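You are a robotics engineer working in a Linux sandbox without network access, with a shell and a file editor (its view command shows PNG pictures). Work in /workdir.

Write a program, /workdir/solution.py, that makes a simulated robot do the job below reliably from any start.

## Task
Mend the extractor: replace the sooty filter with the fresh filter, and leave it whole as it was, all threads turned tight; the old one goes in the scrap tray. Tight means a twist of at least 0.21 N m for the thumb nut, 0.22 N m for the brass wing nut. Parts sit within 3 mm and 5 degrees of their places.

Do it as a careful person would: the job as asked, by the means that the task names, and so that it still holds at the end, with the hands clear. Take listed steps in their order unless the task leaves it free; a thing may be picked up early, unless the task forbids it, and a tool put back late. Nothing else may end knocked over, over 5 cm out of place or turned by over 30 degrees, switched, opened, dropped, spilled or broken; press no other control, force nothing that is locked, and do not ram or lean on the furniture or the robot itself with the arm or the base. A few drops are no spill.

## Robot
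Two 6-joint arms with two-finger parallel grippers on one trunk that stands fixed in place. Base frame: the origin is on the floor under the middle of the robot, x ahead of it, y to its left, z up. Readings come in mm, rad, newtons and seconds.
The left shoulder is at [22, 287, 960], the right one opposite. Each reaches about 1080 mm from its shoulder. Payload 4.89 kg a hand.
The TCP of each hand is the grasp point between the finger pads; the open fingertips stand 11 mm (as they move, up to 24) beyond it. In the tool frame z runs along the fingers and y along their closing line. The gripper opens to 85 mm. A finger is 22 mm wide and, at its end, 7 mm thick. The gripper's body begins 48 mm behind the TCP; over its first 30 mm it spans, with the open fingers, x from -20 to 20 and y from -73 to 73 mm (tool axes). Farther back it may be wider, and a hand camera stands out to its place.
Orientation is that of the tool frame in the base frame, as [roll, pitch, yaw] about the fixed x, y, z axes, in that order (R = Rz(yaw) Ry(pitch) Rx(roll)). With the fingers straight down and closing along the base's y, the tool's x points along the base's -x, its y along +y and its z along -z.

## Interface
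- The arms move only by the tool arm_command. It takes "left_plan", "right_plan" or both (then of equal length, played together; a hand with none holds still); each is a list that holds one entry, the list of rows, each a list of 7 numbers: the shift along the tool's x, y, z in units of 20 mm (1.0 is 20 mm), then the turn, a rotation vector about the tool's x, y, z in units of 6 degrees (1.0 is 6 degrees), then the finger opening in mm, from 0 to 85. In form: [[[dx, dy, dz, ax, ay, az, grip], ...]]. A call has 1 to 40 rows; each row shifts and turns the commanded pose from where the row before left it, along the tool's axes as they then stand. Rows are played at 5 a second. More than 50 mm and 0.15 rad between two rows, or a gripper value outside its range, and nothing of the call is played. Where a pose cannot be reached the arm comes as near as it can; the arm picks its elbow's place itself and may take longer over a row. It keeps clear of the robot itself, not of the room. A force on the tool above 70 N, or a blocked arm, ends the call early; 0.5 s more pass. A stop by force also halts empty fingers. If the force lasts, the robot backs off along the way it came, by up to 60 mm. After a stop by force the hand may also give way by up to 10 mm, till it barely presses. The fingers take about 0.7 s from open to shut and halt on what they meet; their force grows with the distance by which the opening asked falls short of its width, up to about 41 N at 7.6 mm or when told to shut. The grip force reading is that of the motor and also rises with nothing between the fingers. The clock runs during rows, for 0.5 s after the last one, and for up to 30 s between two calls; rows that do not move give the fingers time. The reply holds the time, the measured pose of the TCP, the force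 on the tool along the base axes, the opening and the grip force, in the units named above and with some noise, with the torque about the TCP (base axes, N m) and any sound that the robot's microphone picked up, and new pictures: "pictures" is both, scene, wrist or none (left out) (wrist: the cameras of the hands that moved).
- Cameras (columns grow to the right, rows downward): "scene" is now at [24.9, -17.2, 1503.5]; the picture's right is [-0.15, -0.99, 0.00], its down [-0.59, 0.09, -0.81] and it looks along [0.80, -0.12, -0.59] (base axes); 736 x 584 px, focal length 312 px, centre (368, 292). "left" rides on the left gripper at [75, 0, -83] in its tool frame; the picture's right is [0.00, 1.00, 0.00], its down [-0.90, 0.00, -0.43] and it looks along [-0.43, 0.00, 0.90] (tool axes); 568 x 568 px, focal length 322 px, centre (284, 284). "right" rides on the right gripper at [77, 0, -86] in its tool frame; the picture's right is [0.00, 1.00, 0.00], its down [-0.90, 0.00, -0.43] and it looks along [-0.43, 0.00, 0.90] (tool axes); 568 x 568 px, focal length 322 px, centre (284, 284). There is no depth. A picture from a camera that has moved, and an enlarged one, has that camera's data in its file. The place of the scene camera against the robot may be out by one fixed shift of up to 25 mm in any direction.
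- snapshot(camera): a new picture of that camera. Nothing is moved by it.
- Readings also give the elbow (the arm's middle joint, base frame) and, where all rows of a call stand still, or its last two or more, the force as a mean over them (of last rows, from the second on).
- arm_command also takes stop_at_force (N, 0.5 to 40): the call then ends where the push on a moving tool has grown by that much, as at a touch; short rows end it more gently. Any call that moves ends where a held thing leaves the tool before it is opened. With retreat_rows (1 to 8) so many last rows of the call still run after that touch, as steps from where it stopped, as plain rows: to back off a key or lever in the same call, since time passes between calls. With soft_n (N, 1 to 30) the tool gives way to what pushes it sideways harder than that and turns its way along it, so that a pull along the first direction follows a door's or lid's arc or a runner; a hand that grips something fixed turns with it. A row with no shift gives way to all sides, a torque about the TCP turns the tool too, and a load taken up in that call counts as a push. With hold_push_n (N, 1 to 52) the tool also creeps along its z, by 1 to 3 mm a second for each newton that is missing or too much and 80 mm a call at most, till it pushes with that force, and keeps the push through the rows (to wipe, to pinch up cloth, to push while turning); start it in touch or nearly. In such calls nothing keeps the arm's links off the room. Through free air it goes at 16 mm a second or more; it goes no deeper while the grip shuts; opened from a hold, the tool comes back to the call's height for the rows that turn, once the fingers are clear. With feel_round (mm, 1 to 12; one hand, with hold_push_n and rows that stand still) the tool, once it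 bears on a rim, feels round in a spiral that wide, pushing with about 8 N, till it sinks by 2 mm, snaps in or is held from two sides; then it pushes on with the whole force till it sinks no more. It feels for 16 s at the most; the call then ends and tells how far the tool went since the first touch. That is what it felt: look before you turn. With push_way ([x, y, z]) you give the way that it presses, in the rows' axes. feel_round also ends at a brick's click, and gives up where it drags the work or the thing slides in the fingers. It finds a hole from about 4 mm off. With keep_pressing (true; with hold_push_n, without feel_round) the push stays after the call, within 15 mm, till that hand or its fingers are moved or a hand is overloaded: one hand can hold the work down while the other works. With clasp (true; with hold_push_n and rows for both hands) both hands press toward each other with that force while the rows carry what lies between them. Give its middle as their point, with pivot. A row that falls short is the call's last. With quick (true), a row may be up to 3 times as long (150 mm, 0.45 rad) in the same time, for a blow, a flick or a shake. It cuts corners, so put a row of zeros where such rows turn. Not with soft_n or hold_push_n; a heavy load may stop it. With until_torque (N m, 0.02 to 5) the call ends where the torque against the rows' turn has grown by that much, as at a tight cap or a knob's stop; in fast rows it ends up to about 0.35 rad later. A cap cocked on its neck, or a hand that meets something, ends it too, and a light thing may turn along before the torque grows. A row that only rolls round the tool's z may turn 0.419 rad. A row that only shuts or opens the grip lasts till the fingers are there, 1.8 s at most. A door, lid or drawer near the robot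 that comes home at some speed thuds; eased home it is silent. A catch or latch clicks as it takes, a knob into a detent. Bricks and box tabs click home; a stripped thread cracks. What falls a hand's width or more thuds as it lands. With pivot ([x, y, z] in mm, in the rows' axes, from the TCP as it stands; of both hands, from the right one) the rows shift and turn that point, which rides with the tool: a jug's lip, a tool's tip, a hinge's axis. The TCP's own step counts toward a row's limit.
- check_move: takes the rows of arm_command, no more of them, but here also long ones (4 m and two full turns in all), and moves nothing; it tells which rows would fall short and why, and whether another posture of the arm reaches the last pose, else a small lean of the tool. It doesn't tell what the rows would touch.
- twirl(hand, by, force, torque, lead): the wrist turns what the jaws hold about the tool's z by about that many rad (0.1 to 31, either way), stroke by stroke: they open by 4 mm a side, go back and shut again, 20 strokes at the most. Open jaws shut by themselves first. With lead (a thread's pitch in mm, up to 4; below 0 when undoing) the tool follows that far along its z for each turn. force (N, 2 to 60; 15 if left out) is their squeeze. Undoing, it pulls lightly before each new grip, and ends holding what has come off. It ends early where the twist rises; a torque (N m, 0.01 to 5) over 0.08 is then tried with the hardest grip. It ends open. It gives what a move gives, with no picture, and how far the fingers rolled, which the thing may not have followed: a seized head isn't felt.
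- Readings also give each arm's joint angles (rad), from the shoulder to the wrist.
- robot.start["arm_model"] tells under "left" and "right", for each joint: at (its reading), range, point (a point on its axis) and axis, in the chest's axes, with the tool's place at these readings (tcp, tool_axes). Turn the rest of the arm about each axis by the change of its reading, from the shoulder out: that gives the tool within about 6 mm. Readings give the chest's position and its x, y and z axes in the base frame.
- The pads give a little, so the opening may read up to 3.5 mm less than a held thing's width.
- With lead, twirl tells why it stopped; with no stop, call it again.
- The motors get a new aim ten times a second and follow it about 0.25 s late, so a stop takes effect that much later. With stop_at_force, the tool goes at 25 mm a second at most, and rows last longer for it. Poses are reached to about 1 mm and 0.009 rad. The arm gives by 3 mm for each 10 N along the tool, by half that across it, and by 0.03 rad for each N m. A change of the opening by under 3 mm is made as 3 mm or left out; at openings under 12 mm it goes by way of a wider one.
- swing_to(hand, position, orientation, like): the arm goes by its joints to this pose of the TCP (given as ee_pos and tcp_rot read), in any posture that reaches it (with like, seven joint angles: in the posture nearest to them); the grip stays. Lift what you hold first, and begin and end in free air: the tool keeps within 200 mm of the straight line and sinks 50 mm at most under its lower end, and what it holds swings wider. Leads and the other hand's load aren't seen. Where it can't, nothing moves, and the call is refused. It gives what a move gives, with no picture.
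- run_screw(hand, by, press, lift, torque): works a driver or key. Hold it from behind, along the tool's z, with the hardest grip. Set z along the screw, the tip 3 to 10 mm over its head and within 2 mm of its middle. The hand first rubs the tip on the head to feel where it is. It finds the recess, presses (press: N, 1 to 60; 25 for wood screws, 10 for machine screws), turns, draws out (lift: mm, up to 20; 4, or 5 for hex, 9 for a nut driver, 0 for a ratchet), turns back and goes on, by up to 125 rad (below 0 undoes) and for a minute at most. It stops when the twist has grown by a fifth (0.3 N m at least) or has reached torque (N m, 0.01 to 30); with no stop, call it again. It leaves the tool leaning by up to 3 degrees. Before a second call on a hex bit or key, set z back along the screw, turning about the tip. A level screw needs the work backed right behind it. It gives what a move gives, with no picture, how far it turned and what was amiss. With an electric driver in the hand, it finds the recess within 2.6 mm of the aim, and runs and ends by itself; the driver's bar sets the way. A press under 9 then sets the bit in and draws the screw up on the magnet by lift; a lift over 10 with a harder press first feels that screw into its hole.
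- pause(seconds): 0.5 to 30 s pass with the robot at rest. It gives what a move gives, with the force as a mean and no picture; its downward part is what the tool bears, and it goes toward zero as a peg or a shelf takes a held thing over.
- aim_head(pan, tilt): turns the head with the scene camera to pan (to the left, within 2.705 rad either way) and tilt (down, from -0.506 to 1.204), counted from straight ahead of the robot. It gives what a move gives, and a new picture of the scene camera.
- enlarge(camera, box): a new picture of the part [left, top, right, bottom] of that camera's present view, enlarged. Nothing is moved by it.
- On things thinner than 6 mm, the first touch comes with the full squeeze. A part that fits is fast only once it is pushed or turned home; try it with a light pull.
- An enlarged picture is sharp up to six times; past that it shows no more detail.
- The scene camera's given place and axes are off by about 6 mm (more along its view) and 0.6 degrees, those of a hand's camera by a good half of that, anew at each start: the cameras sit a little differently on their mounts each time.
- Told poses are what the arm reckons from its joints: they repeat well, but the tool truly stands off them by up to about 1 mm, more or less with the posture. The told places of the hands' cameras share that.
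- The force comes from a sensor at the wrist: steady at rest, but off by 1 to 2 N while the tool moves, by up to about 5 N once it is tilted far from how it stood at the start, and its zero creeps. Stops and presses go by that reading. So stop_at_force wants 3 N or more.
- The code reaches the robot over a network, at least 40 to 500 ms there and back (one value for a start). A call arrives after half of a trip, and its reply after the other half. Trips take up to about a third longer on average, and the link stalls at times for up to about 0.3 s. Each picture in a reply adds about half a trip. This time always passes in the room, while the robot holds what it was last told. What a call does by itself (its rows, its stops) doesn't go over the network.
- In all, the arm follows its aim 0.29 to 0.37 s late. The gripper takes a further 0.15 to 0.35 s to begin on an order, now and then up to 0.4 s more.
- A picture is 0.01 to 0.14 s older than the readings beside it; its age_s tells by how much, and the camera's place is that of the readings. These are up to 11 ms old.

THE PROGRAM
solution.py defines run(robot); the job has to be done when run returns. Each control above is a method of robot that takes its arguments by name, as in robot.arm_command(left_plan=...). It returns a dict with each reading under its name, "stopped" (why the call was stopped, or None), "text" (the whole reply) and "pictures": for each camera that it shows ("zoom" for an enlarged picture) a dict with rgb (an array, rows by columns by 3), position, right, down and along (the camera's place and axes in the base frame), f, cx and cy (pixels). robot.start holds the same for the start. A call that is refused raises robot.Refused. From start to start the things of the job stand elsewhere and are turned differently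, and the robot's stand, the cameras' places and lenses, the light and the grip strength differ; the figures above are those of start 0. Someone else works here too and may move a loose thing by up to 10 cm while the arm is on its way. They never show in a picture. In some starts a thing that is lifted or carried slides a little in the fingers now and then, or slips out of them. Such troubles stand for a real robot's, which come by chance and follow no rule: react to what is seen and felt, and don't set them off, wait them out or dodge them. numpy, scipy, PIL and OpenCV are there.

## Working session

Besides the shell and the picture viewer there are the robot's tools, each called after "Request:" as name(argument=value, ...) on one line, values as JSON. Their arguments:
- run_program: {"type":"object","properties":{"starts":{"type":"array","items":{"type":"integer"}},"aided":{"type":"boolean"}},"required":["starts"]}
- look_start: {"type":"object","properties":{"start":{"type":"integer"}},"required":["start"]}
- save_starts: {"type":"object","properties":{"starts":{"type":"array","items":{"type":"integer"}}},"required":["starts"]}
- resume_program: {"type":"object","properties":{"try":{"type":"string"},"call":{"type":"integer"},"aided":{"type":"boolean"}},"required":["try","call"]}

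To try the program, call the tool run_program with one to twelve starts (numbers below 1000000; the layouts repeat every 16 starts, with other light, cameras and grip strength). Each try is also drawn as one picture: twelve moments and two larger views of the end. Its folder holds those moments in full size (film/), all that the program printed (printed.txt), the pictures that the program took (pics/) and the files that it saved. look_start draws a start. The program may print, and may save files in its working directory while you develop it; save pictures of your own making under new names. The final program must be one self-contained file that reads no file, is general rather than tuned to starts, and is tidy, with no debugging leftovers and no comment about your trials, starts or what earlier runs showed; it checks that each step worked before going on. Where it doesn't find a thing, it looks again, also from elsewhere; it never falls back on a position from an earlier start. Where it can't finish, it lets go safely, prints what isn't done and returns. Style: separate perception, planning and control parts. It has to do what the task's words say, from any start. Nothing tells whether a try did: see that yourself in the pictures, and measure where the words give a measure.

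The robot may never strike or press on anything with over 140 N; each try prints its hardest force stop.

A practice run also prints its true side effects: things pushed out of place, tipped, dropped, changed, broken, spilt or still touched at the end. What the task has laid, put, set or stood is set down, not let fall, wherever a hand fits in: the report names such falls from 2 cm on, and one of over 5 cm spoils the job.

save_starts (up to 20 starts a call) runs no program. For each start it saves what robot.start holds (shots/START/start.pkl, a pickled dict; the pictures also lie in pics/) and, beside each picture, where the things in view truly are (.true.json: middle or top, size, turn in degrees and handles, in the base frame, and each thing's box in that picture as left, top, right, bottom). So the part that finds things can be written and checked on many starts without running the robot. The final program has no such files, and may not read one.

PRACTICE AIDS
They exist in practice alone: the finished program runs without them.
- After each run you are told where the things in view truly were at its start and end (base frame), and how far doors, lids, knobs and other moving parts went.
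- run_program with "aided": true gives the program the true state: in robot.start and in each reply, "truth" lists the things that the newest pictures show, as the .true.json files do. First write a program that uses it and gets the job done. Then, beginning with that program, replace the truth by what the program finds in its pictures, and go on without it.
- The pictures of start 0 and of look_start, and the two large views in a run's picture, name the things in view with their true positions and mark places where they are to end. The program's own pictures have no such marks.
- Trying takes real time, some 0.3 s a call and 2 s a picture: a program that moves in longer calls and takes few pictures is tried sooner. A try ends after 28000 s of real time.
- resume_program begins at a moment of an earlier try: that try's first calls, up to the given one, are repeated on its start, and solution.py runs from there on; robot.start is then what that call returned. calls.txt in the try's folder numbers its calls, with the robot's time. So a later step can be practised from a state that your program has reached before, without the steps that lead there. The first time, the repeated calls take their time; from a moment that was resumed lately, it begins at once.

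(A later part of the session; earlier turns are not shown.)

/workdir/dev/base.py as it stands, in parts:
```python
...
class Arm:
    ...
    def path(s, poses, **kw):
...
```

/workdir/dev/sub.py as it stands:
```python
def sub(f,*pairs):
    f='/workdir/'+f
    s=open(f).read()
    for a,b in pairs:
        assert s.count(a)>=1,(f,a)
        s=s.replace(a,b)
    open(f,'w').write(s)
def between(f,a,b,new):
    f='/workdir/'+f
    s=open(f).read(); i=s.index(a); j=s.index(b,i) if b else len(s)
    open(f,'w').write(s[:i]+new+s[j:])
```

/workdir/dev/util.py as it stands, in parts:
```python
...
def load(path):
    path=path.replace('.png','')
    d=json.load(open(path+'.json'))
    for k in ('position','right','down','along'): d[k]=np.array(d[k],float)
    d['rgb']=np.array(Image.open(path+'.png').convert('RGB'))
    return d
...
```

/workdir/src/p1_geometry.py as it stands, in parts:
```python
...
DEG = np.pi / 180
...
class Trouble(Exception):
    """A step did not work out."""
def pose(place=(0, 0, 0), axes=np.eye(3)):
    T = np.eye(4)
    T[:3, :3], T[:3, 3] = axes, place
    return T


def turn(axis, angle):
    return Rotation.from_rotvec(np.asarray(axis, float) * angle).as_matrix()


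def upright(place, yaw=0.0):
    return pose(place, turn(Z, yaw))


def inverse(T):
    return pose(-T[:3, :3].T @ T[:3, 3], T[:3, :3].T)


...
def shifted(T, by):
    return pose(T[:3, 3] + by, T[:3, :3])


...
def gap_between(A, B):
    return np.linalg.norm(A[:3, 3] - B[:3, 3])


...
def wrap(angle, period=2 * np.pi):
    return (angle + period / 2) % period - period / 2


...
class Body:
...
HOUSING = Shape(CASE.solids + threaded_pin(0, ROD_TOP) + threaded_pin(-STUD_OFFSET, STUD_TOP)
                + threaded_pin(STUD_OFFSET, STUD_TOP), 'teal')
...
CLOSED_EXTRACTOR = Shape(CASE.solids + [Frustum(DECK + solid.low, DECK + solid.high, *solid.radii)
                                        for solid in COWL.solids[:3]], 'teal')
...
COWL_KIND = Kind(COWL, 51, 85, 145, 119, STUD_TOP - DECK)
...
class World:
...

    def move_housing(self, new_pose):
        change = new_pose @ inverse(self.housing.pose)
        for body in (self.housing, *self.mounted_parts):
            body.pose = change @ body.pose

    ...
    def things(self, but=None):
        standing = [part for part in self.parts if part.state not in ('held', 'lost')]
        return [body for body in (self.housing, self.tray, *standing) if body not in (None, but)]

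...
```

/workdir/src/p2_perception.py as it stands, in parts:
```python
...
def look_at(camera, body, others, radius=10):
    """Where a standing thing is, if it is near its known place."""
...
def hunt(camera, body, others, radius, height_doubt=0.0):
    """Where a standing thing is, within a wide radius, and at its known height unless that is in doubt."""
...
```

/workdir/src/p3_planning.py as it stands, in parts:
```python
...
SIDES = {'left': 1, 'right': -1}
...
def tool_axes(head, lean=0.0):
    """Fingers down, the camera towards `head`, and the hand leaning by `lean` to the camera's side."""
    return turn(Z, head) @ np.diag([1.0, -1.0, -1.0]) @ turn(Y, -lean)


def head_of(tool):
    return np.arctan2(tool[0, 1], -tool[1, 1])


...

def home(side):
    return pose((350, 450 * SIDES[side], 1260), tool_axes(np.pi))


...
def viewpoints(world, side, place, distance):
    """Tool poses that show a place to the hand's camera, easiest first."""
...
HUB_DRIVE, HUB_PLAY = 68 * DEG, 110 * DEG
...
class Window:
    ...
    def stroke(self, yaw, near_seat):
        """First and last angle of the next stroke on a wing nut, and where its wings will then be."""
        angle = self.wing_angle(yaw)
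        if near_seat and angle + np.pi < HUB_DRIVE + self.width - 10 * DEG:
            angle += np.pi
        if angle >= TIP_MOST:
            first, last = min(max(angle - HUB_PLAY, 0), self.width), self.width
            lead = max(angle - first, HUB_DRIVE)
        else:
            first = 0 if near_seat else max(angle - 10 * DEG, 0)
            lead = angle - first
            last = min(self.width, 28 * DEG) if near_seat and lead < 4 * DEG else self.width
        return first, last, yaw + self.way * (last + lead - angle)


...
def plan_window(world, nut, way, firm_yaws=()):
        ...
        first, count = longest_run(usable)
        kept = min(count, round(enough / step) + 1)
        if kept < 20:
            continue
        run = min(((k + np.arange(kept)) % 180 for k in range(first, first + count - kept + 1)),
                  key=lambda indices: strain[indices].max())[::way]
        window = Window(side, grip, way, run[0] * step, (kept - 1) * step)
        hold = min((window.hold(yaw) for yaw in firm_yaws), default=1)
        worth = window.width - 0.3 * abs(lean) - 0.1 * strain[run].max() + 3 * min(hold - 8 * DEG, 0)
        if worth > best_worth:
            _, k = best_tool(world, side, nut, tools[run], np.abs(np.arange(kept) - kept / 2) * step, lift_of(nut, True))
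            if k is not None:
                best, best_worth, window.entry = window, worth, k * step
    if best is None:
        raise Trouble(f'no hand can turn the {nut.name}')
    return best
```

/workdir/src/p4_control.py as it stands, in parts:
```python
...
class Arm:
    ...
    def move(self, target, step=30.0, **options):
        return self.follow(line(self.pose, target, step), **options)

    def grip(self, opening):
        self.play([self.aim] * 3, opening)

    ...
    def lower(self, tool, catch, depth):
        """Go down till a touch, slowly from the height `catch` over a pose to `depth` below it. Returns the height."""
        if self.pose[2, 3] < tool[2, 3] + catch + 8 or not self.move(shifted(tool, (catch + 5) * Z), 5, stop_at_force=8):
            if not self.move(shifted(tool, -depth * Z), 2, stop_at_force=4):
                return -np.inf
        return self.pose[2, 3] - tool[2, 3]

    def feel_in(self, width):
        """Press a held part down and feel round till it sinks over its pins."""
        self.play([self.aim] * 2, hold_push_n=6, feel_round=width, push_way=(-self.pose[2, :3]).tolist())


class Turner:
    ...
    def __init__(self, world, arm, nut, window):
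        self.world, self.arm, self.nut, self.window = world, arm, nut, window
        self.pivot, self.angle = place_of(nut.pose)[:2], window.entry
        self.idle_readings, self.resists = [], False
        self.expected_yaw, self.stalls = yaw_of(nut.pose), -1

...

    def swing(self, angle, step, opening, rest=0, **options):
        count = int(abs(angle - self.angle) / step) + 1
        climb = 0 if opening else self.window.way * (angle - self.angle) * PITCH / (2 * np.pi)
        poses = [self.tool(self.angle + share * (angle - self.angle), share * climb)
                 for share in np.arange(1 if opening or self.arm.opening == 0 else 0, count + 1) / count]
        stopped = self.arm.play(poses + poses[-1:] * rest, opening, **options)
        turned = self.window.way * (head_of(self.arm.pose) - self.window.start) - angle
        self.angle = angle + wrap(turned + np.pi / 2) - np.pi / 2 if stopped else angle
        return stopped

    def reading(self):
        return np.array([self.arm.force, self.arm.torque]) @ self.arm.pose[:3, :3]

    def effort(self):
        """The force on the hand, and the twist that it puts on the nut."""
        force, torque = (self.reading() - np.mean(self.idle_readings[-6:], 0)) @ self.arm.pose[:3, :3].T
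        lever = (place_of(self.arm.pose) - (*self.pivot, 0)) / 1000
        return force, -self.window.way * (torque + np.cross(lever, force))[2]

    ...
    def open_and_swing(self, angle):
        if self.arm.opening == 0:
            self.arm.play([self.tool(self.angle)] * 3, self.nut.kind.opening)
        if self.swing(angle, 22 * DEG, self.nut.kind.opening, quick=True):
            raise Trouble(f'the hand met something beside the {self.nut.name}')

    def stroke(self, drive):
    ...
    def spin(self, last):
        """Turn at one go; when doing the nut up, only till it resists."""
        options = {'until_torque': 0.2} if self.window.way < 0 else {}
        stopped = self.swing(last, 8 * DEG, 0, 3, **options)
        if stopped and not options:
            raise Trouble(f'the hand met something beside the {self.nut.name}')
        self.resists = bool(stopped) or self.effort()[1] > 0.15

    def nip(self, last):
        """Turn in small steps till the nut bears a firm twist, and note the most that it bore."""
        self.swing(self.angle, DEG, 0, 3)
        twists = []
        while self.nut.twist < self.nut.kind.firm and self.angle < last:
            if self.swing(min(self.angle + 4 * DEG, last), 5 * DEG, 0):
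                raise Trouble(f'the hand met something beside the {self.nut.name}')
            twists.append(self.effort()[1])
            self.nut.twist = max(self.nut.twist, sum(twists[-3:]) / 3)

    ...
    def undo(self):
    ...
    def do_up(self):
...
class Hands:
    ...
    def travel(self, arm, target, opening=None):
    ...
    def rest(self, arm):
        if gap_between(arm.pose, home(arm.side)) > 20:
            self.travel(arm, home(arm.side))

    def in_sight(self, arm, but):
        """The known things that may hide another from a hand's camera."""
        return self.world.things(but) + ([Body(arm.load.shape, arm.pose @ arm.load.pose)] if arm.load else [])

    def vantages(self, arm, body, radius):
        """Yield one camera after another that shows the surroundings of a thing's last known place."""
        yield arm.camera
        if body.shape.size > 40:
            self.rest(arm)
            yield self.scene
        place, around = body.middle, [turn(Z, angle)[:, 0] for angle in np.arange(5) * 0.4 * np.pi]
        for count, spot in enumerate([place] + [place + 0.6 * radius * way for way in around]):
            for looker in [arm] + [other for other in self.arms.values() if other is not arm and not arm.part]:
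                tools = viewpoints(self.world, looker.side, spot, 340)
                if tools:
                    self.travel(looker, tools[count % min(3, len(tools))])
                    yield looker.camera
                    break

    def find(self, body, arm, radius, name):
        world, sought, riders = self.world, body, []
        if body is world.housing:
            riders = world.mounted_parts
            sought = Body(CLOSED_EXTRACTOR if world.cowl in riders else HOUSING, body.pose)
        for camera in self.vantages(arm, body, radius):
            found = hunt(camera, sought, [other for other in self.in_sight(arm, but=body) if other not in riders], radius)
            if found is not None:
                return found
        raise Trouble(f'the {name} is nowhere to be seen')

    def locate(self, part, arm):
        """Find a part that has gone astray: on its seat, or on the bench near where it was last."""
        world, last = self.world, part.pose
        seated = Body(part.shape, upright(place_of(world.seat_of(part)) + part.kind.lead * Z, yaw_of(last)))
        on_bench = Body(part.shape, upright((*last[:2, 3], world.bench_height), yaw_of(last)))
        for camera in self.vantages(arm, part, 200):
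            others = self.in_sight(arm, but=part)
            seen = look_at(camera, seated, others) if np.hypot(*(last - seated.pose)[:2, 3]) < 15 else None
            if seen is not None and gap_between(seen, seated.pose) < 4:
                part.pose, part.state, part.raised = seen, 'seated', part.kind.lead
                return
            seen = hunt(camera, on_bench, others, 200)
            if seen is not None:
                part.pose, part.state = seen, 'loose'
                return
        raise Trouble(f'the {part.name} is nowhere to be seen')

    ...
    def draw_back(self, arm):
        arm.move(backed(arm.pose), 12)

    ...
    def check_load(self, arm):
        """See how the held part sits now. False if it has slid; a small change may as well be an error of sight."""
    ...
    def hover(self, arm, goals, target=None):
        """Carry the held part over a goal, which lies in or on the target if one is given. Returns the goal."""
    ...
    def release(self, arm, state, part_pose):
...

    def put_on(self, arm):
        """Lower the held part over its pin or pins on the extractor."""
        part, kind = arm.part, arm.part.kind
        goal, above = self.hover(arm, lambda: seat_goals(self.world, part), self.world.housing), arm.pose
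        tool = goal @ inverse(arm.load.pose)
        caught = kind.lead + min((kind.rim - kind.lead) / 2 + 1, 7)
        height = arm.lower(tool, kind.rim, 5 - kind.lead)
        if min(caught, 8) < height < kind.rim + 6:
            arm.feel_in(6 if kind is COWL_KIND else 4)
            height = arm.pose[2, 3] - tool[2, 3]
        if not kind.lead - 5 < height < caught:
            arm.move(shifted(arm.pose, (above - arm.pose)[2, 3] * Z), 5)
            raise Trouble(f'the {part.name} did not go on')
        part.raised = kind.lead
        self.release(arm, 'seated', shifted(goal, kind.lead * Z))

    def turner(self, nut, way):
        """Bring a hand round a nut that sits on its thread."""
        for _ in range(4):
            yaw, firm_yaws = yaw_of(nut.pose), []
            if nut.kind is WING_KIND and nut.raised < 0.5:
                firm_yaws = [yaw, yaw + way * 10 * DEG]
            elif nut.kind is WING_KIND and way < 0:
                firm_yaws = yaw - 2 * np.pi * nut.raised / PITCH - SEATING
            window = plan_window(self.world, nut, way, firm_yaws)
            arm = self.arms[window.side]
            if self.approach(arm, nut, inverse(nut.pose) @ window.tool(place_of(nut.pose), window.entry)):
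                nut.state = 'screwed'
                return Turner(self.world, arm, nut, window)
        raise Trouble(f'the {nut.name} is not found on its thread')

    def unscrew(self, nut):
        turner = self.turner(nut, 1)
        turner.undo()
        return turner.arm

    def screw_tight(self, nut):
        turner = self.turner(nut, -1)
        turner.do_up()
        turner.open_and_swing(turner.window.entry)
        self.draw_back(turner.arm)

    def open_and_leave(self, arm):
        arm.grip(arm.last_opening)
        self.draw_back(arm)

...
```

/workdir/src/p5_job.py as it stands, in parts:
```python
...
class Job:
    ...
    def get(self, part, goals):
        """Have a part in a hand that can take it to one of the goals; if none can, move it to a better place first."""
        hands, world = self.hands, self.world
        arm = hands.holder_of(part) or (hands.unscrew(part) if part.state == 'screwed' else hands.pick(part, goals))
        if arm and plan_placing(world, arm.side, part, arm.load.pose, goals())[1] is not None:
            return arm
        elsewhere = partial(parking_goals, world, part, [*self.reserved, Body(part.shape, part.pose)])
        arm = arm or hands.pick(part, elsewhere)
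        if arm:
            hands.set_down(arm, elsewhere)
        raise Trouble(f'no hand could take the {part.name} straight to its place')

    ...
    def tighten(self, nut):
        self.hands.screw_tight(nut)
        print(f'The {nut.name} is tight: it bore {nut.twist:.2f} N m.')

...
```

```bash
cd /workdir && python - <<'EOF'
import sys; sys.path.insert(0,'dev')
from sub import *
sub('src/p3_planning.py',
("""        if near_seat and angle + np.pi < HUB_DRIVE + self.width - 10 * DEG:
            angle += np.pi
""","""        if near_seat and angle + np.pi < HUB_DRIVE + self.width - 10 * DEG:
            angle += np.pi
        elif angle > HUB_PLAY + self.width - 8 * DEG:
            angle -= np.pi
"""),
("""        worth = window.width - 0.3 * abs(lean) - 0.1 * strain[run].max() + 3 * min(hold - 8 * DEG, 0)
""","""        worth = (window.width - 0.3 * abs(lean) - 0.1 * strain[run].max()
                 + 3 * min(hold - 8 * DEG, 0) + 8 * min(window.width - 60 * DEG, 0))
"""),
("""def home(side):
    return pose((350, 450 * SIDES[side], 1260), tool_axes(np.pi))
""","""def home(side, load=None):
    \"\"\"Where a hand rests, with its load upright.\"\"\"
    axes = load.pose[:3, :3].T if load else tool_axes(0)
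    return pose((350, 450 * SIDES[side], 1260), turn(Z, np.pi - head_of(axes)) @ axes)
"""))
sub('src/p4_control.py',
("""    def swing(self, angle, step, opening, rest=0, **options):
        count""","""    def swing(self, angle, step, opening, rest=0, **options):
        \"\"\"Turn the hand to an angle. Returns whether that was cut short.\"\"\"
        count"""),
("""        self.angle = angle + wrap(turned + np.pi / 2) - np.pi / 2 if stopped else angle
        return stopped
""","""        self.angle = angle + wrap(turned + np.pi / 2) - np.pi / 2 if stopped else angle
        if stopped and not any(word in stopped for word in ('left the tool', 'twist', 'torque')):
            raise Trouble(f'the hand met something beside the {self.nut.name}')
        return bool(stopped)
"""),
("""        if self.swing(angle, 22 * DEG, self.nut.kind.opening, quick=True):
            raise Trouble(f'the hand met something beside the {self.nut.name}')
""","""        self.swing(angle, 22 * DEG * self.pace, self.nut.kind.opening, quick=True)
"""),
("""        stopped = self.swing(last, 8 * DEG, 0, 3, **options)
        if stopped and not options:
            raise Trouble(f'the hand met something beside the {self.nut.name}')
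        self.resists = bool(stopped) or self.effort()[1] > 0.15
""","""        self.resists = self.swing(last, 8 * DEG * self.pace, 0, 3, **options) or self.effort()[1] > 0.15
"""),
("""            if self.swing(min(self.angle + 4 * DEG, last), 5 * DEG, 0):
                raise Trouble(f'the hand met something beside the {self.nut.name}')
""","""            self.swing(min(self.angle + 4 * DEG, last), 5 * DEG, 0)
"""),
("""        self.idle_readings, self.resists = [], False
""","""        self.pace = np.interp(abs(window.grip[2, 0]), (0.3, 0.8), (1, 0.35))  # a leaning hand swings wide
        self.idle_readings, self.resists = [], False
"""),
("""        if gap_between(arm.pose, home(arm.side)) > 20:
            self.travel(arm, home(arm.side))
""","""        if gap_between(arm.pose, home(arm.side)) > 20:
            self.travel(arm, home(arm.side, arm.load))
"""))
between('src/p4_control.py','    def put_on(self, arm)','    def turner(self','''    def put_on(self, arm):
        """Lower the held part over its pin or pins on the extractor, after a last look from just above them."""
        def tool(height=0.0):
            return shifted(world.housing.pose @ on_housing @ inverse(arm.load.pose), height * Z)

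        world, part, kind = self.world, arm.part, arm.part.kind
        on_housing = inverse(world.housing.pose) @ self.hover(arm, partial(seat_goals, world, part))
        top, height, caught = arm.pose[2, 3], np.inf, kind.lead + min((kind.rim - kind.lead) / 2 + 1, 7)
        if top > tool(kind.rim + 20)[2, 3] and not arm.move(tool(kind.rim + 12), 5, stop_at_force=8):
            self.check_load(arm)
        seen = look_at(arm.camera, world.housing, self.in_sight(arm, but=world.housing))
        if seen is not None and arm.pose[2, 3] < tool(kind.rim + 20)[2, 3]:
            world.move_housing(seen)
            arm.move(tool(arm.pose[2, 3] - tool()[2, 3]), 10, stop_at_force=8)
            height = arm.lower(tool(), kind.rim, 5 - kind.lead)
        if min(caught, 8) < height < kind.rim + 6:
            arm.feel_in(6 if kind is COWL_KIND else 4)
            height = arm.pose[2, 3] - tool()[2, 3]
        if not kind.lead - 5 < height < caught:
            arm.move(shifted(arm.pose, (top - arm.pose[2, 3]) * Z), 5)
            if height == np.inf:
                world.move_housing(self.find(world.housing, arm, 130, 'housing'))
            raise Trouble(f'the {part.name} did not go on')
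        part.raised = kind.lead
        self.release(arm, 'seated', shifted(world.housing.pose @ on_housing, kind.lead * Z))

''')
between('src/p4_control.py','    def unscrew(self','    def open_and_leave','''    def turn_nut(self, nut, way):
        """Undo a nut and keep it in the hand (way 1), or do it up tight (way -1). Returns the arm."""
        turner = self.turner(nut, way)
        try:
            turner.undo() if way > 0 else turner.do_up()
        finally:
            if nut.state == 'screwed':
                turner.open_and_swing(turner.window.entry)
                self.draw_back(turner.arm)
        return turner.arm

''')
between('src/p4_control.py','    def vantages(self','    def locate(self','''    def vantages(self, arm, place, radius):
        """Yield one hand's camera after another that shows the surroundings of a place."""
        if not arm.part:
            yield arm.camera
        lookers = sorted((other for other in self.arms.values() if not other.part), key=lambda other: other is not arm)
        around = [turn(Z, angle)[:, 0] for angle in np.arange(5) * 0.4 * np.pi]
        for count, spot in enumerate([place] + [place + 0.6 * radius * way for way in around]):
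            for looker in lookers:
                tools = viewpoints(self.world, looker.side, spot, 340)
                if tools:
                    self.travel(looker, tools[count % min(3, len(tools))], 85)
                    yield looker.camera
                    break

    def find(self, body, arm, radius, name):
        """Where a standing thing is, within a radius of its last known place."""
        world, sought, riders = self.world, body, []
        if body is world.housing:
            riders = world.mounted_parts
            sought = Body(CLOSED_EXTRACTOR if world.cowl in riders else HOUSING, body.pose)
        for camera in self.vantages(arm, body.middle, radius):
            found = hunt(camera, sought, [other for other in world.things(but=body) if other not in riders], radius)
            if found is not None:
                return found
        raise Trouble(f'the {name} is nowhere to be seen')

''')
sub('src/p4_control.py',("self.vantages(arm, part, 200)","self.vantages(arm, part.middle, 200)"),
("""        if body is world.housing:
            world.move_housing(shifted(found, (world.bench_height - found[2, 3]) * Z))
""","""        if body is world.housing:
            world.move_housing(found)
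"""))
sub('src/p1_geometry.py',
("""    def move_housing(self, new_pose):
        change = new_pose @ inverse(self.housing.pose)
""","""    def move_housing(self, new_pose):
        \"\"\"Note that the housing has slid on the bench, with all that is on it.\"\"\"
        change = shifted(new_pose, (self.bench_height - new_pose[2, 3]) * Z) @ inverse(self.housing.pose)
"""))
sub('src/p5_job.py',("hands.unscrew(part)","hands.turn_nut(part, 1)"),("self.hands.screw_tight(nut)","self.hands.turn_nut(nut, -1)"))
EOF
grep -n "move_housing" src/*; grep -h "stopped" runs/0[23]*/printed.txt | sort | uniq -c | sort -rn | head -5; grep -rhoE "stopped[^\"]{0,120}" runs/02*/printed.txt runs/01*/printed.txt | sed 's/[0-9.]\+/N/g' | sort | uniq -c | sort -rn | head
```

```text
src/p1_geometry.py:312:    def move_housing(self, new_pose):
src/p4_control.py:298:            world.move_housing(found)
src/p4_control.py:404:            world.move_housing(seen)
src/p4_control.py:413:                world.move_housing(self.find(world.housing, arm, 130, 'housing'))
src/p5_job.py:39:                return world.move_housing(found)
      1 STOP stopped in row 30 (left hand): the torque grew by the amount asked; the commanded pose is now the measured one
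      1 0.4 90.0 ['fingers rolled: 0.0', 'strokes: 2', 'stopped: the twist at the wrist rose to the torque asked for'] the twist at the wrist rose to the torque asked for
      1 0.3 91.0 ['fingers rolled: 0.0', 'strokes: 2', 'stopped: the twist at the wrist rose to the torque asked for'] the twist at the wrist rose to the torque asked for
      1 0.26 91.0 ['fingers rolled: 0.0', 'strokes: 2', 'stopped: the twist at the wrist rose to the torque asked for'] the twist at the wrist rose to the torque asked for
      1 0.22 91.0 ['fingers rolled: 0.0', 'strokes: 2', 'stopped: the twist at the wrist rose to the torque asked for'] the twist at the wrist rose to the torque asked for
     13 stopped in row N (left hand): the force on the tool changed by as much as was asked; the commanded pose now lies on the row's l
      4 stopped in row N (left hand): it sank and bears again, or is held from two sides; the commanded pose is now the measured one N]
      4 stopped in row N (left hand): it sank and bears again, or is held from two sides; the commanded pose is now the measured one 
      2 stopped in row N (left hand): the held thing left the tool; the commanded pose is now the measured one
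      2 stopped in row N (left hand): the force on the tool changed by as much as was asked; the commanded pose now lies on the row's 
      1 stopped: it has come off its thread and is still held
      1 stopped'][N:N],LNw())
      1 stopped in row N (right hand): the force on the tool changed by as much as was asked; the commanded pose now lies on the row's 
      1 stopped in row N (left hand): the torque grew by the amount asked; the commanded pose is now the measured one
```

```bash
cd /workdir; ls; wc -l src/*; cat build.sh; cat src/p1_geometry.py
```

```text
__pycache__
build.sh
dev
pics
runs
shots
solution.py
src
start0
  378 src/p1_geometry.py
  342 src/p2_perception.py
  334 src/p3_planning.py
  455 src/p4_control.py
  144 src/p5_job.py
 1653 total
#!/bin/bash
cd /workdir
if [ "$1" = final ]; then cat src/p*.py > solution.py; else cat src/p*.py dev/hooks.py $@ > solution.py; fi
python -m py_compile solution.py && wc -l solution.py
"""Replace the filter of a bench fume extractor with a two-armed robot.

The file has five parts: geometry (poses and models of the things), perception
(poses from pictures), planning (reach, clearance, grasps, routes), control
(arm motions and hand skills) and the job itself. Units are mm, rad, N and N m.
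"""
import itertools
from contextlib import suppress
from dataclasses import dataclass, replace
from functools import cached_property, lru_cache, partial, reduce

import cv2
import numpy as np
from scipy.ndimage import median_filter
from scipy.spatial.transform import Rotation

# =============================================================================
# Geometry
# =============================================================================

DEG = np.pi / 180
X, Y, Z = np.eye(3)


class Trouble(Exception):
    """A step did not work out."""


def pose(place=(0, 0, 0), axes=np.eye(3)):
    T = np.eye(4)
    T[:3, :3], T[:3, 3] = axes, place
    return T


def turn(axis, angle):
    return Rotation.from_rotvec(np.asarray(axis, float) * angle).as_matrix()


def upright(place, yaw=0.0):
    return pose(place, turn(Z, yaw))


def inverse(T):
    return pose(-T[:3, :3].T @ T[:3, 3], T[:3, :3].T)


def apply(T, points):
    return np.asarray(points, float) @ T[:3, :3].T + T[:3, 3]


def shifted(T, by):
    return pose(T[:3, 3] + by, T[:3, :3])


def place_of(T):
    return T[:3, 3].copy()


def yaw_of(T):
    return np.arctan2(T[1, 0] - T[0, 1], T[0, 0] + T[1, 1])


def tilt_of(T):
    return np.arccos(np.clip(T[2, 2], -1, 1))


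def gap_between(A, B):
    return np.linalg.norm(A[:3, 3] - B[:3, 3])


def swung(T, about, angle):
    """A pose turned about the vertical through a point."""
    return upright(about, angle) @ shifted(T, -np.asarray(about))


def wrap(angle, period=2 * np.pi):
    return (angle + period / 2) % period - period / 2


def spread(start, end, spacing):
    """Points at even spacing on a line, without its ends."""
    count = max(1, int(round(np.linalg.norm(end - start) / spacing)))
    return start + np.outer((np.arange(count) + 0.5) / count, end - start)


def lines(ends, spacing):
    """Points and tangents on straight edges."""
    runs = [spread(a, b, spacing) for a, b in ends]
    ways = [np.tile((b - a) / np.linalg.norm(b - a), (len(run), 1)) for (a, b), run in zip(ends, runs)]
    return list(zip(runs, ways))


class Frustum:
    """A cylinder or cut cone on the z axis through `at`, with an optional bore."""

    def __init__(self, low, high, radius, top_radius=None, bore=0.0, at=(0, 0)):
        self.low, self.high, self.bore = low, high, bore
        self.radii = (radius, radius if top_radius is None else top_radius)
        self.at = np.array([*at, 0.0])

    def distance(self, points):
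        r = np.hypot(points[..., 0] - self.at[0], points[..., 1] - self.at[1])
        z = points[..., 2]
        radial = r - np.interp(z, (self.low, self.high), self.radii)
        if self.bore:
            radial = np.maximum(radial, self.bore - r)
        return np.maximum(radial, np.maximum(self.low - z, z - self.high))

    def ring(self, radius, height, spacing):
        angles = np.linspace(0, 2 * np.pi, max(10, int(2 * np.pi * radius / spacing)), endpoint=False)
        out = np.c_[np.cos(angles), np.sin(angles), 0 * angles]
        return self.at + radius * out + height * Z, np.cross(Z, out)

    def contours(self, eye, spacing):
        found = [self.ring(r, z, spacing) for r, z in zip(self.radii, (self.low, self.high))]
        if self.bore:
            found += [self.ring(self.bore, z, spacing) for z in (self.low, self.high)]
        ex, ey, ez = eye - self.at
        slope = (self.radii[1] - self.radii[0]) / (self.high - self.low)
        ratio = (self.radii[0] + slope * (ez - self.low)) / max(np.hypot(ex, ey), 1e-6)
        if abs(ratio) < 1:
            for side in (-1, 1):
                out = turn(Z, np.arctan2(ey, ex) + side * np.arccos(ratio))[:, 0]
                ends = [self.at + r * out + z * Z for r, z in zip(self.radii, (self.low, self.high))]
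                found += lines([ends], spacing)
        return found

    def skin(self, spacing):
        heights = np.linspace(self.low, self.high, 2 + int((self.high - self.low) / spacing))
        return np.vstack([self.ring(np.interp(z, (self.low, self.high), self.radii), z, spacing)[0] for z in heights])


class Prism:
    """A convex polygon (anticlockwise, in the xy plane of `frame`) drawn out along z."""

    def __init__(self, corners, low, high, frame=np.eye(4)):
        corners = np.array(corners, float)
        sides = np.roll(corners, -1, 0) - corners
        normals = np.c_[sides[:, 1], -sides[:, 0], 0 * sides[:, 0]] / np.hypot(*sides.T)[:, None]
        self.faces = [apply(frame, np.c_[corners, np.full(len(corners), z)]) for z in (low, high)]
        self.normals = np.vstack([normals, -Z, Z]) @ frame[:3, :3].T
        self.offsets = np.sum(self.normals * np.vstack([self.faces[0], self.faces[0][0], self.faces[1][0]]), 1)

    def distance(self, points):
        return reduce(np.maximum, (points @ normal - offset for normal, offset in zip(self.normals, self.offsets)))

    def contours(self, eye, spacing):
        ends = [pair for face in self.faces for pair in zip(face, np.roll(face, -1, 0))]
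        return lines(ends + list(zip(*self.faces)), spacing)

    def skin(self, spacing):
        return np.vstack(self.faces + [points for points, _ in self.contours(None, spacing)])


def box(xs, ys, zs, frame=np.eye(4)):
    (x0, x1), (y0, y1) = sorted(xs), sorted(ys)
    return Prism([(x0, y0), (x1, y0), (x1, y1), (x0, y1)], *zs, frame)


class Shape:
    """A thing's model: a union of simple solids, its main colour, and whether it looks alike all round."""

    def __init__(self, solids, colour=None, is_round=False):
        self.solids, self.colour, self.is_round = solids, colour, is_round

    def distance(self, points):
        """Signed distance; too small, never too large, near corners."""
        return reduce(np.minimum, (solid.distance(points) for solid in self.solids))

    @cached_property
    def skin(self):
        return np.vstack(self.solid_skins)

    @cached_property
    def solid_skins(self):
        return [solid.skin(7.0) for solid in self.solids]

    @cached_property
    def middle(self):
        return (self.skin.min(0) + self.skin.max(0)) / 2

    @cached_property
    def size(self):
        return np.linalg.norm(self.skin - self.middle, axis=1).max()

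    @cached_property
    def core(self):
        """Points well inside the main solid."""
        skin = self.solid_skins[0]
        skin = skin[np.linspace(0, len(skin) - 1, 40).astype(int)]
        return skin.mean(0) + 0.7 * (skin - skin.mean(0))


@dataclass(eq=False)
class Body:
    shape: Shape
    pose: np.ndarray

    def distance(self, points):
        return self.shape.distance(apply(inverse(self.pose), points))

    def nearness(self, coordinates, limit):
        """The distance, up to a limit, of many points given as arrays of x, y and z."""
        def within(values, skin):
            bounds = zip(values, skin.min(0) - limit, skin.max(0) + limit)
            return np.flatnonzero(reduce(np.logical_and, ((v > low) & (v < high) for v, low, high in bounds)))

        flat = coordinates.reshape(3, -1)
        found = np.full(flat.shape[1], float(limit))
        near = within(flat, apply(self.pose, self.shape.skin))
        local = self.pose[:3, :3].T @ (flat[:, near] - self.pose[:3, 3:])
        for solid, skin in zip(self.shape.solids, self.shape.solid_skins) if len(near) else ():
            nearer = within(local, skin)
            found[near[nearer]] = np.minimum(found[near[nearer]], solid.distance(local[:, nearer].T))
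        return found.reshape(coordinates.shape[1:])

    @property
    def middle(self):
        return apply(self.pose, self.shape.middle)


# The extractor's parts. Each origin is the middle of the part's underside.
DECK = 76.0
STUD_OFFSET, STUD_TOP, ROD_TOP = 83.0, DECK + 18, DECK + 115
FLANGE, FILTER_HEIGHT, LID_HEIGHT = 4.0, 85.0, 16.0
PITCH = 1.25
TRAY_FLOOR = 4.0


def threaded_pin(x, top):
    return [Frustum(DECK, top - 1, 4.0, at=(x, 0)), Frustum(top - 1, top, 4.0, 3.0, at=(x, 0))]


def point_symmetric(half):
    return half + [(-x, -y) for x, y in half]


def wing(yaw):
    outline = [(7, 3), (12, 4), (18, 11), (18, 20), (13.3, 21), (6.5, 11)]
    return Prism(outline, -2, 2, pose(axes=turn(Z, yaw) @ turn(X, np.pi / 2)))


CASE = Shape([box((-106.7, 106.7), (-64.2, 64.2), (0.8, DECK - 0.8))], 'teal')
HOUSING = Shape(CASE.solids + threaded_pin(0, ROD_TOP) + threaded_pin(-STUD_OFFSET, STUD_TOP)
                + threaded_pin(STUD_OFFSET, STUD_TOP), 'teal')
FLANGE_OUTLINE = point_symmetric([(97.7, -8), (97.7, 8), (85.5, 18), (20, 53), (-20, 53), (-85.5, 18)])
COWL = Shape([Frustum(FLANGE, 124.3, 43), Frustum(124.3, 144, 43, 25.5), Frustum(144, 172, 25.5),
              Prism(FLANGE_OUTLINE, 0, FLANGE)], 'grey')
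FILTER = Shape([Frustum(5, 80, 28, bore=17), Frustum(0, 5, 29, bore=17), Frustum(80, 85, 29, bore=17)], 'dark', True)
LID = Shape([Frustum(0, 4, 29, bore=5), Frustum(4, LID_HEIGHT, 14, bore=5)], 'grey', True)
THUMB_NUT = Shape([Frustum(5, 18, 15, bore=4.4), Frustum(0, 5, 9, bore=4.4)], 'dark', True)
WING_NUT = Shape([Frustum(0, 10.5, 8.3, bore=4.4), wing(0), wing(np.pi)], 'brass')
TRAY = Shape([Prism(point_symmetric([(57, -62), (57, 62), (52, 67), (-52, 67)]), 2, 29.5)], 'red')
CLOSED_EXTRACTOR = Shape(CASE.solids + [Frustum(DECK + solid.low, DECK + solid.high, *solid.radii)
                                        for solid in COWL.solids[:3]], 'teal')
# The bench top, and the zones behind and beside the extractor that the arms keep out of.
SURROUNDINGS = [Shape([box(*extent)]) for extent in (
    ((-900, 900), (-500, 340), (-60, 0)), ((-900, 900), (340, 400), (-60, 900)),
    ((-500, 500), (160, 340), (0, 250)), ((285, 900), (-65, 340), (0, 110)))]


@dataclass(frozen=True)
class Kind:
    """How a kind of part is held, and how it sits on the extractor."""
    shape: Shape
    width: float       # between the fingers
    opening: int       # of the fingers before the grip
    floor: float       # height of the fingertips over the part's underside
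    rise: float        # lift that frees it from what it sits over
    rim: float         # height over its seat at which it catches when off centre
    lead: float = 0.0  # height over its seat at which a nut rests before it is turned
    tight: float = 0.0  # least twist that a nut must be given
    firm: float = 0.0  # twist that is aimed at


COWL_KIND = Kind(COWL, 51, 85, 145, 119, STUD_TOP - DECK)
FILTER_KIND = Kind(FILTER, 58, 85, 60, ROD_TOP - DECK, 8)
LID_KIND = Kind(LID, 28, 54, 6.5, 30, 30)
THUMB_KIND = Kind(THUMB_NUT, 29.5, 46, 4.3, 14, 14, 7.5, 0.21, 0.36)
WING_KIND = Kind(WING_NUT, 16.5, 46, 3, 14, 14, 7.5, 0.22, 0.37)


@dataclass(eq=False)
class Part(Body):
    name: str
    kind: Kind
    seat: np.ndarray      # in the housing's frame
    state: str            # 'seated', 'screwed', 'held', 'loose' or 'lost'
    raised: float = 0.0   # how far a nut stands over its seat
    twist: float = 0.0    # the greatest that a nut has been given


class World:
    """What the robot knows of the bench and the things on it."""

    def __init__(self, housing_pose):
        def part(name, kind, x, z, state='seated'):
            return Part(kind.shape, housing_pose @ pose((x, 0, z)), name, kind, pose((x, 0, z)), state)

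        self.housing = Body(HOUSING, housing_pose)
        self.tray = None
        self.bench = None
        self.wing_nuts = [part(f'{side} wing nut', WING_KIND, x, DECK + FLANGE, 'screwed')
                          for side, x in (('right', STUD_OFFSET), ('left', -STUD_OFFSET))]
        self.cowl = part('cowl', COWL_KIND, 0, DECK)
        self.thumb_nut = part('thumb nut', THUMB_KIND, 0, DECK + FILTER_HEIGHT + LID_HEIGHT, 'screwed')
        self.lid = part('lid', LID_KIND, 0, DECK + FILTER_HEIGHT)
        self.old_filter = part('sooty filter', FILTER_KIND, 0, DECK)
        self.new_filter = part('fresh filter', FILTER_KIND, 0, DECK, 'lost')
        self.parts = [*self.wing_nuts, self.cowl, self.thumb_nut, self.lid, self.old_filter, self.new_filter]

    def move_housing(self, new_pose):
        """Note that the housing has slid on the bench, with all that is on it."""
        change = shifted(new_pose, (self.bench_height - new_pose[2, 3]) * Z) @ inverse(self.housing.pose)
        for body in (self.housing, *self.mounted_parts):
            body.pose = change @ body.pose

    @property
    def mounted_parts(self):
        return [part for part in self.parts if part.state in ('seated', 'screwed')]

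    @property
    def bench_height(self):
        return self.housing.pose[2, 3]

    def is_in_tray(self, part):
        return self.tray.distance(part.middle * (1, 1, 0) + self.tray.middle * Z) < -8

    def seat_of(self, part):
        return self.housing.pose @ part.seat

    def things(self, but=None):
        standing = [part for part in self.parts if part.state not in ('held', 'lost')]
        return [body for body in (self.housing, self.tray, *standing) if body not in (None, but)]

    def obstacles(self, but=None):
        return self.things(but) + [Body(shape, self.housing.pose) for shape in SURROUNDINGS]


def fingertip(opening):
    """How far the fingertips stand beyond the TCP."""
    return np.sqrt(57.4 ** 2 - (opening / 2 - 5.5) ** 2) - 32.9


def pads(opening):
    tip = fingertip(opening)
    return [box((-11, 11), (s * opening / 2, s * (opening / 2 + 7.5)), (tip - 37.5, tip)) for s in (-1, 1)]


def link(start, end, half_width):
    """A finger link between two (y, z) joints."""
    way = np.subtract(end, start)
    frame = pose((0, *start), turn(X, np.arctan2(-way[0], way[1])))
    return box((-half_width, half_width), (-6.5, 6.5), (-6, np.linalg.norm(way) + 6), frame)


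@lru_cache(maxsize=None)
def hand_shape(opening):
    """The gripper with its camera, in the tool frame."""
    tip = fingertip(opening)
    y, z = opening / 2 + 7.7, tip - 44.6
    swing = np.arctan2(37, 43.9) - np.arctan2(y - 13.2, z + 77.5)
    knuckle_y = 30.6 + 31.5 * np.cos(swing) + 4.1 * np.sin(swing)
    knuckle_z = -80 + 31.5 * np.sin(swing) - 4.1 * np.cos(swing)
    solids = pads(opening)
    for s in (-1, 1):
        solids += [box((-11, 11), (s * y, s * (y + 6.5)), (tip - 45, tip - 8)),
                   link((s * 13.2, -77.5), (s * y, z), 19.5),
                   link((s * knuckle_y, knuckle_z), (s * (y + 18), z - 5), 13.5)]
    camera = pose((78, 0, -90), turn(Y, -25.6 * DEG))
    return Shape(solids + [Frustum(-200, -90, 38.5), box((-30, 30), (-30, 30), (-90, -60)),
                           box((-53, -31), (-16, 16), (-113, -75)), box((-15, 15), (-15, 15), (-15, 15), camera)])


RESTING_HAND = Shape([Frustum(-300, 25, 95)])
PAD_FACE = [(10.8, -27.5), (10.8, 4.3), (9.9, 7.2), (5.8, 9.3), (-5.8, 9.3), (-9.9, 7.2), (-10.8, 4.3), (-10.8, -27.5)]
OPEN_PADS = Shape([Prism(PAD_FACE, *sorted((s * inner, s * outer)), pose(axes=turn(X, np.pi / 2)))
                   for s in (-1, 1) for inner, outer in ((42.4, 43.8), (43.8, 49.0))])
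```

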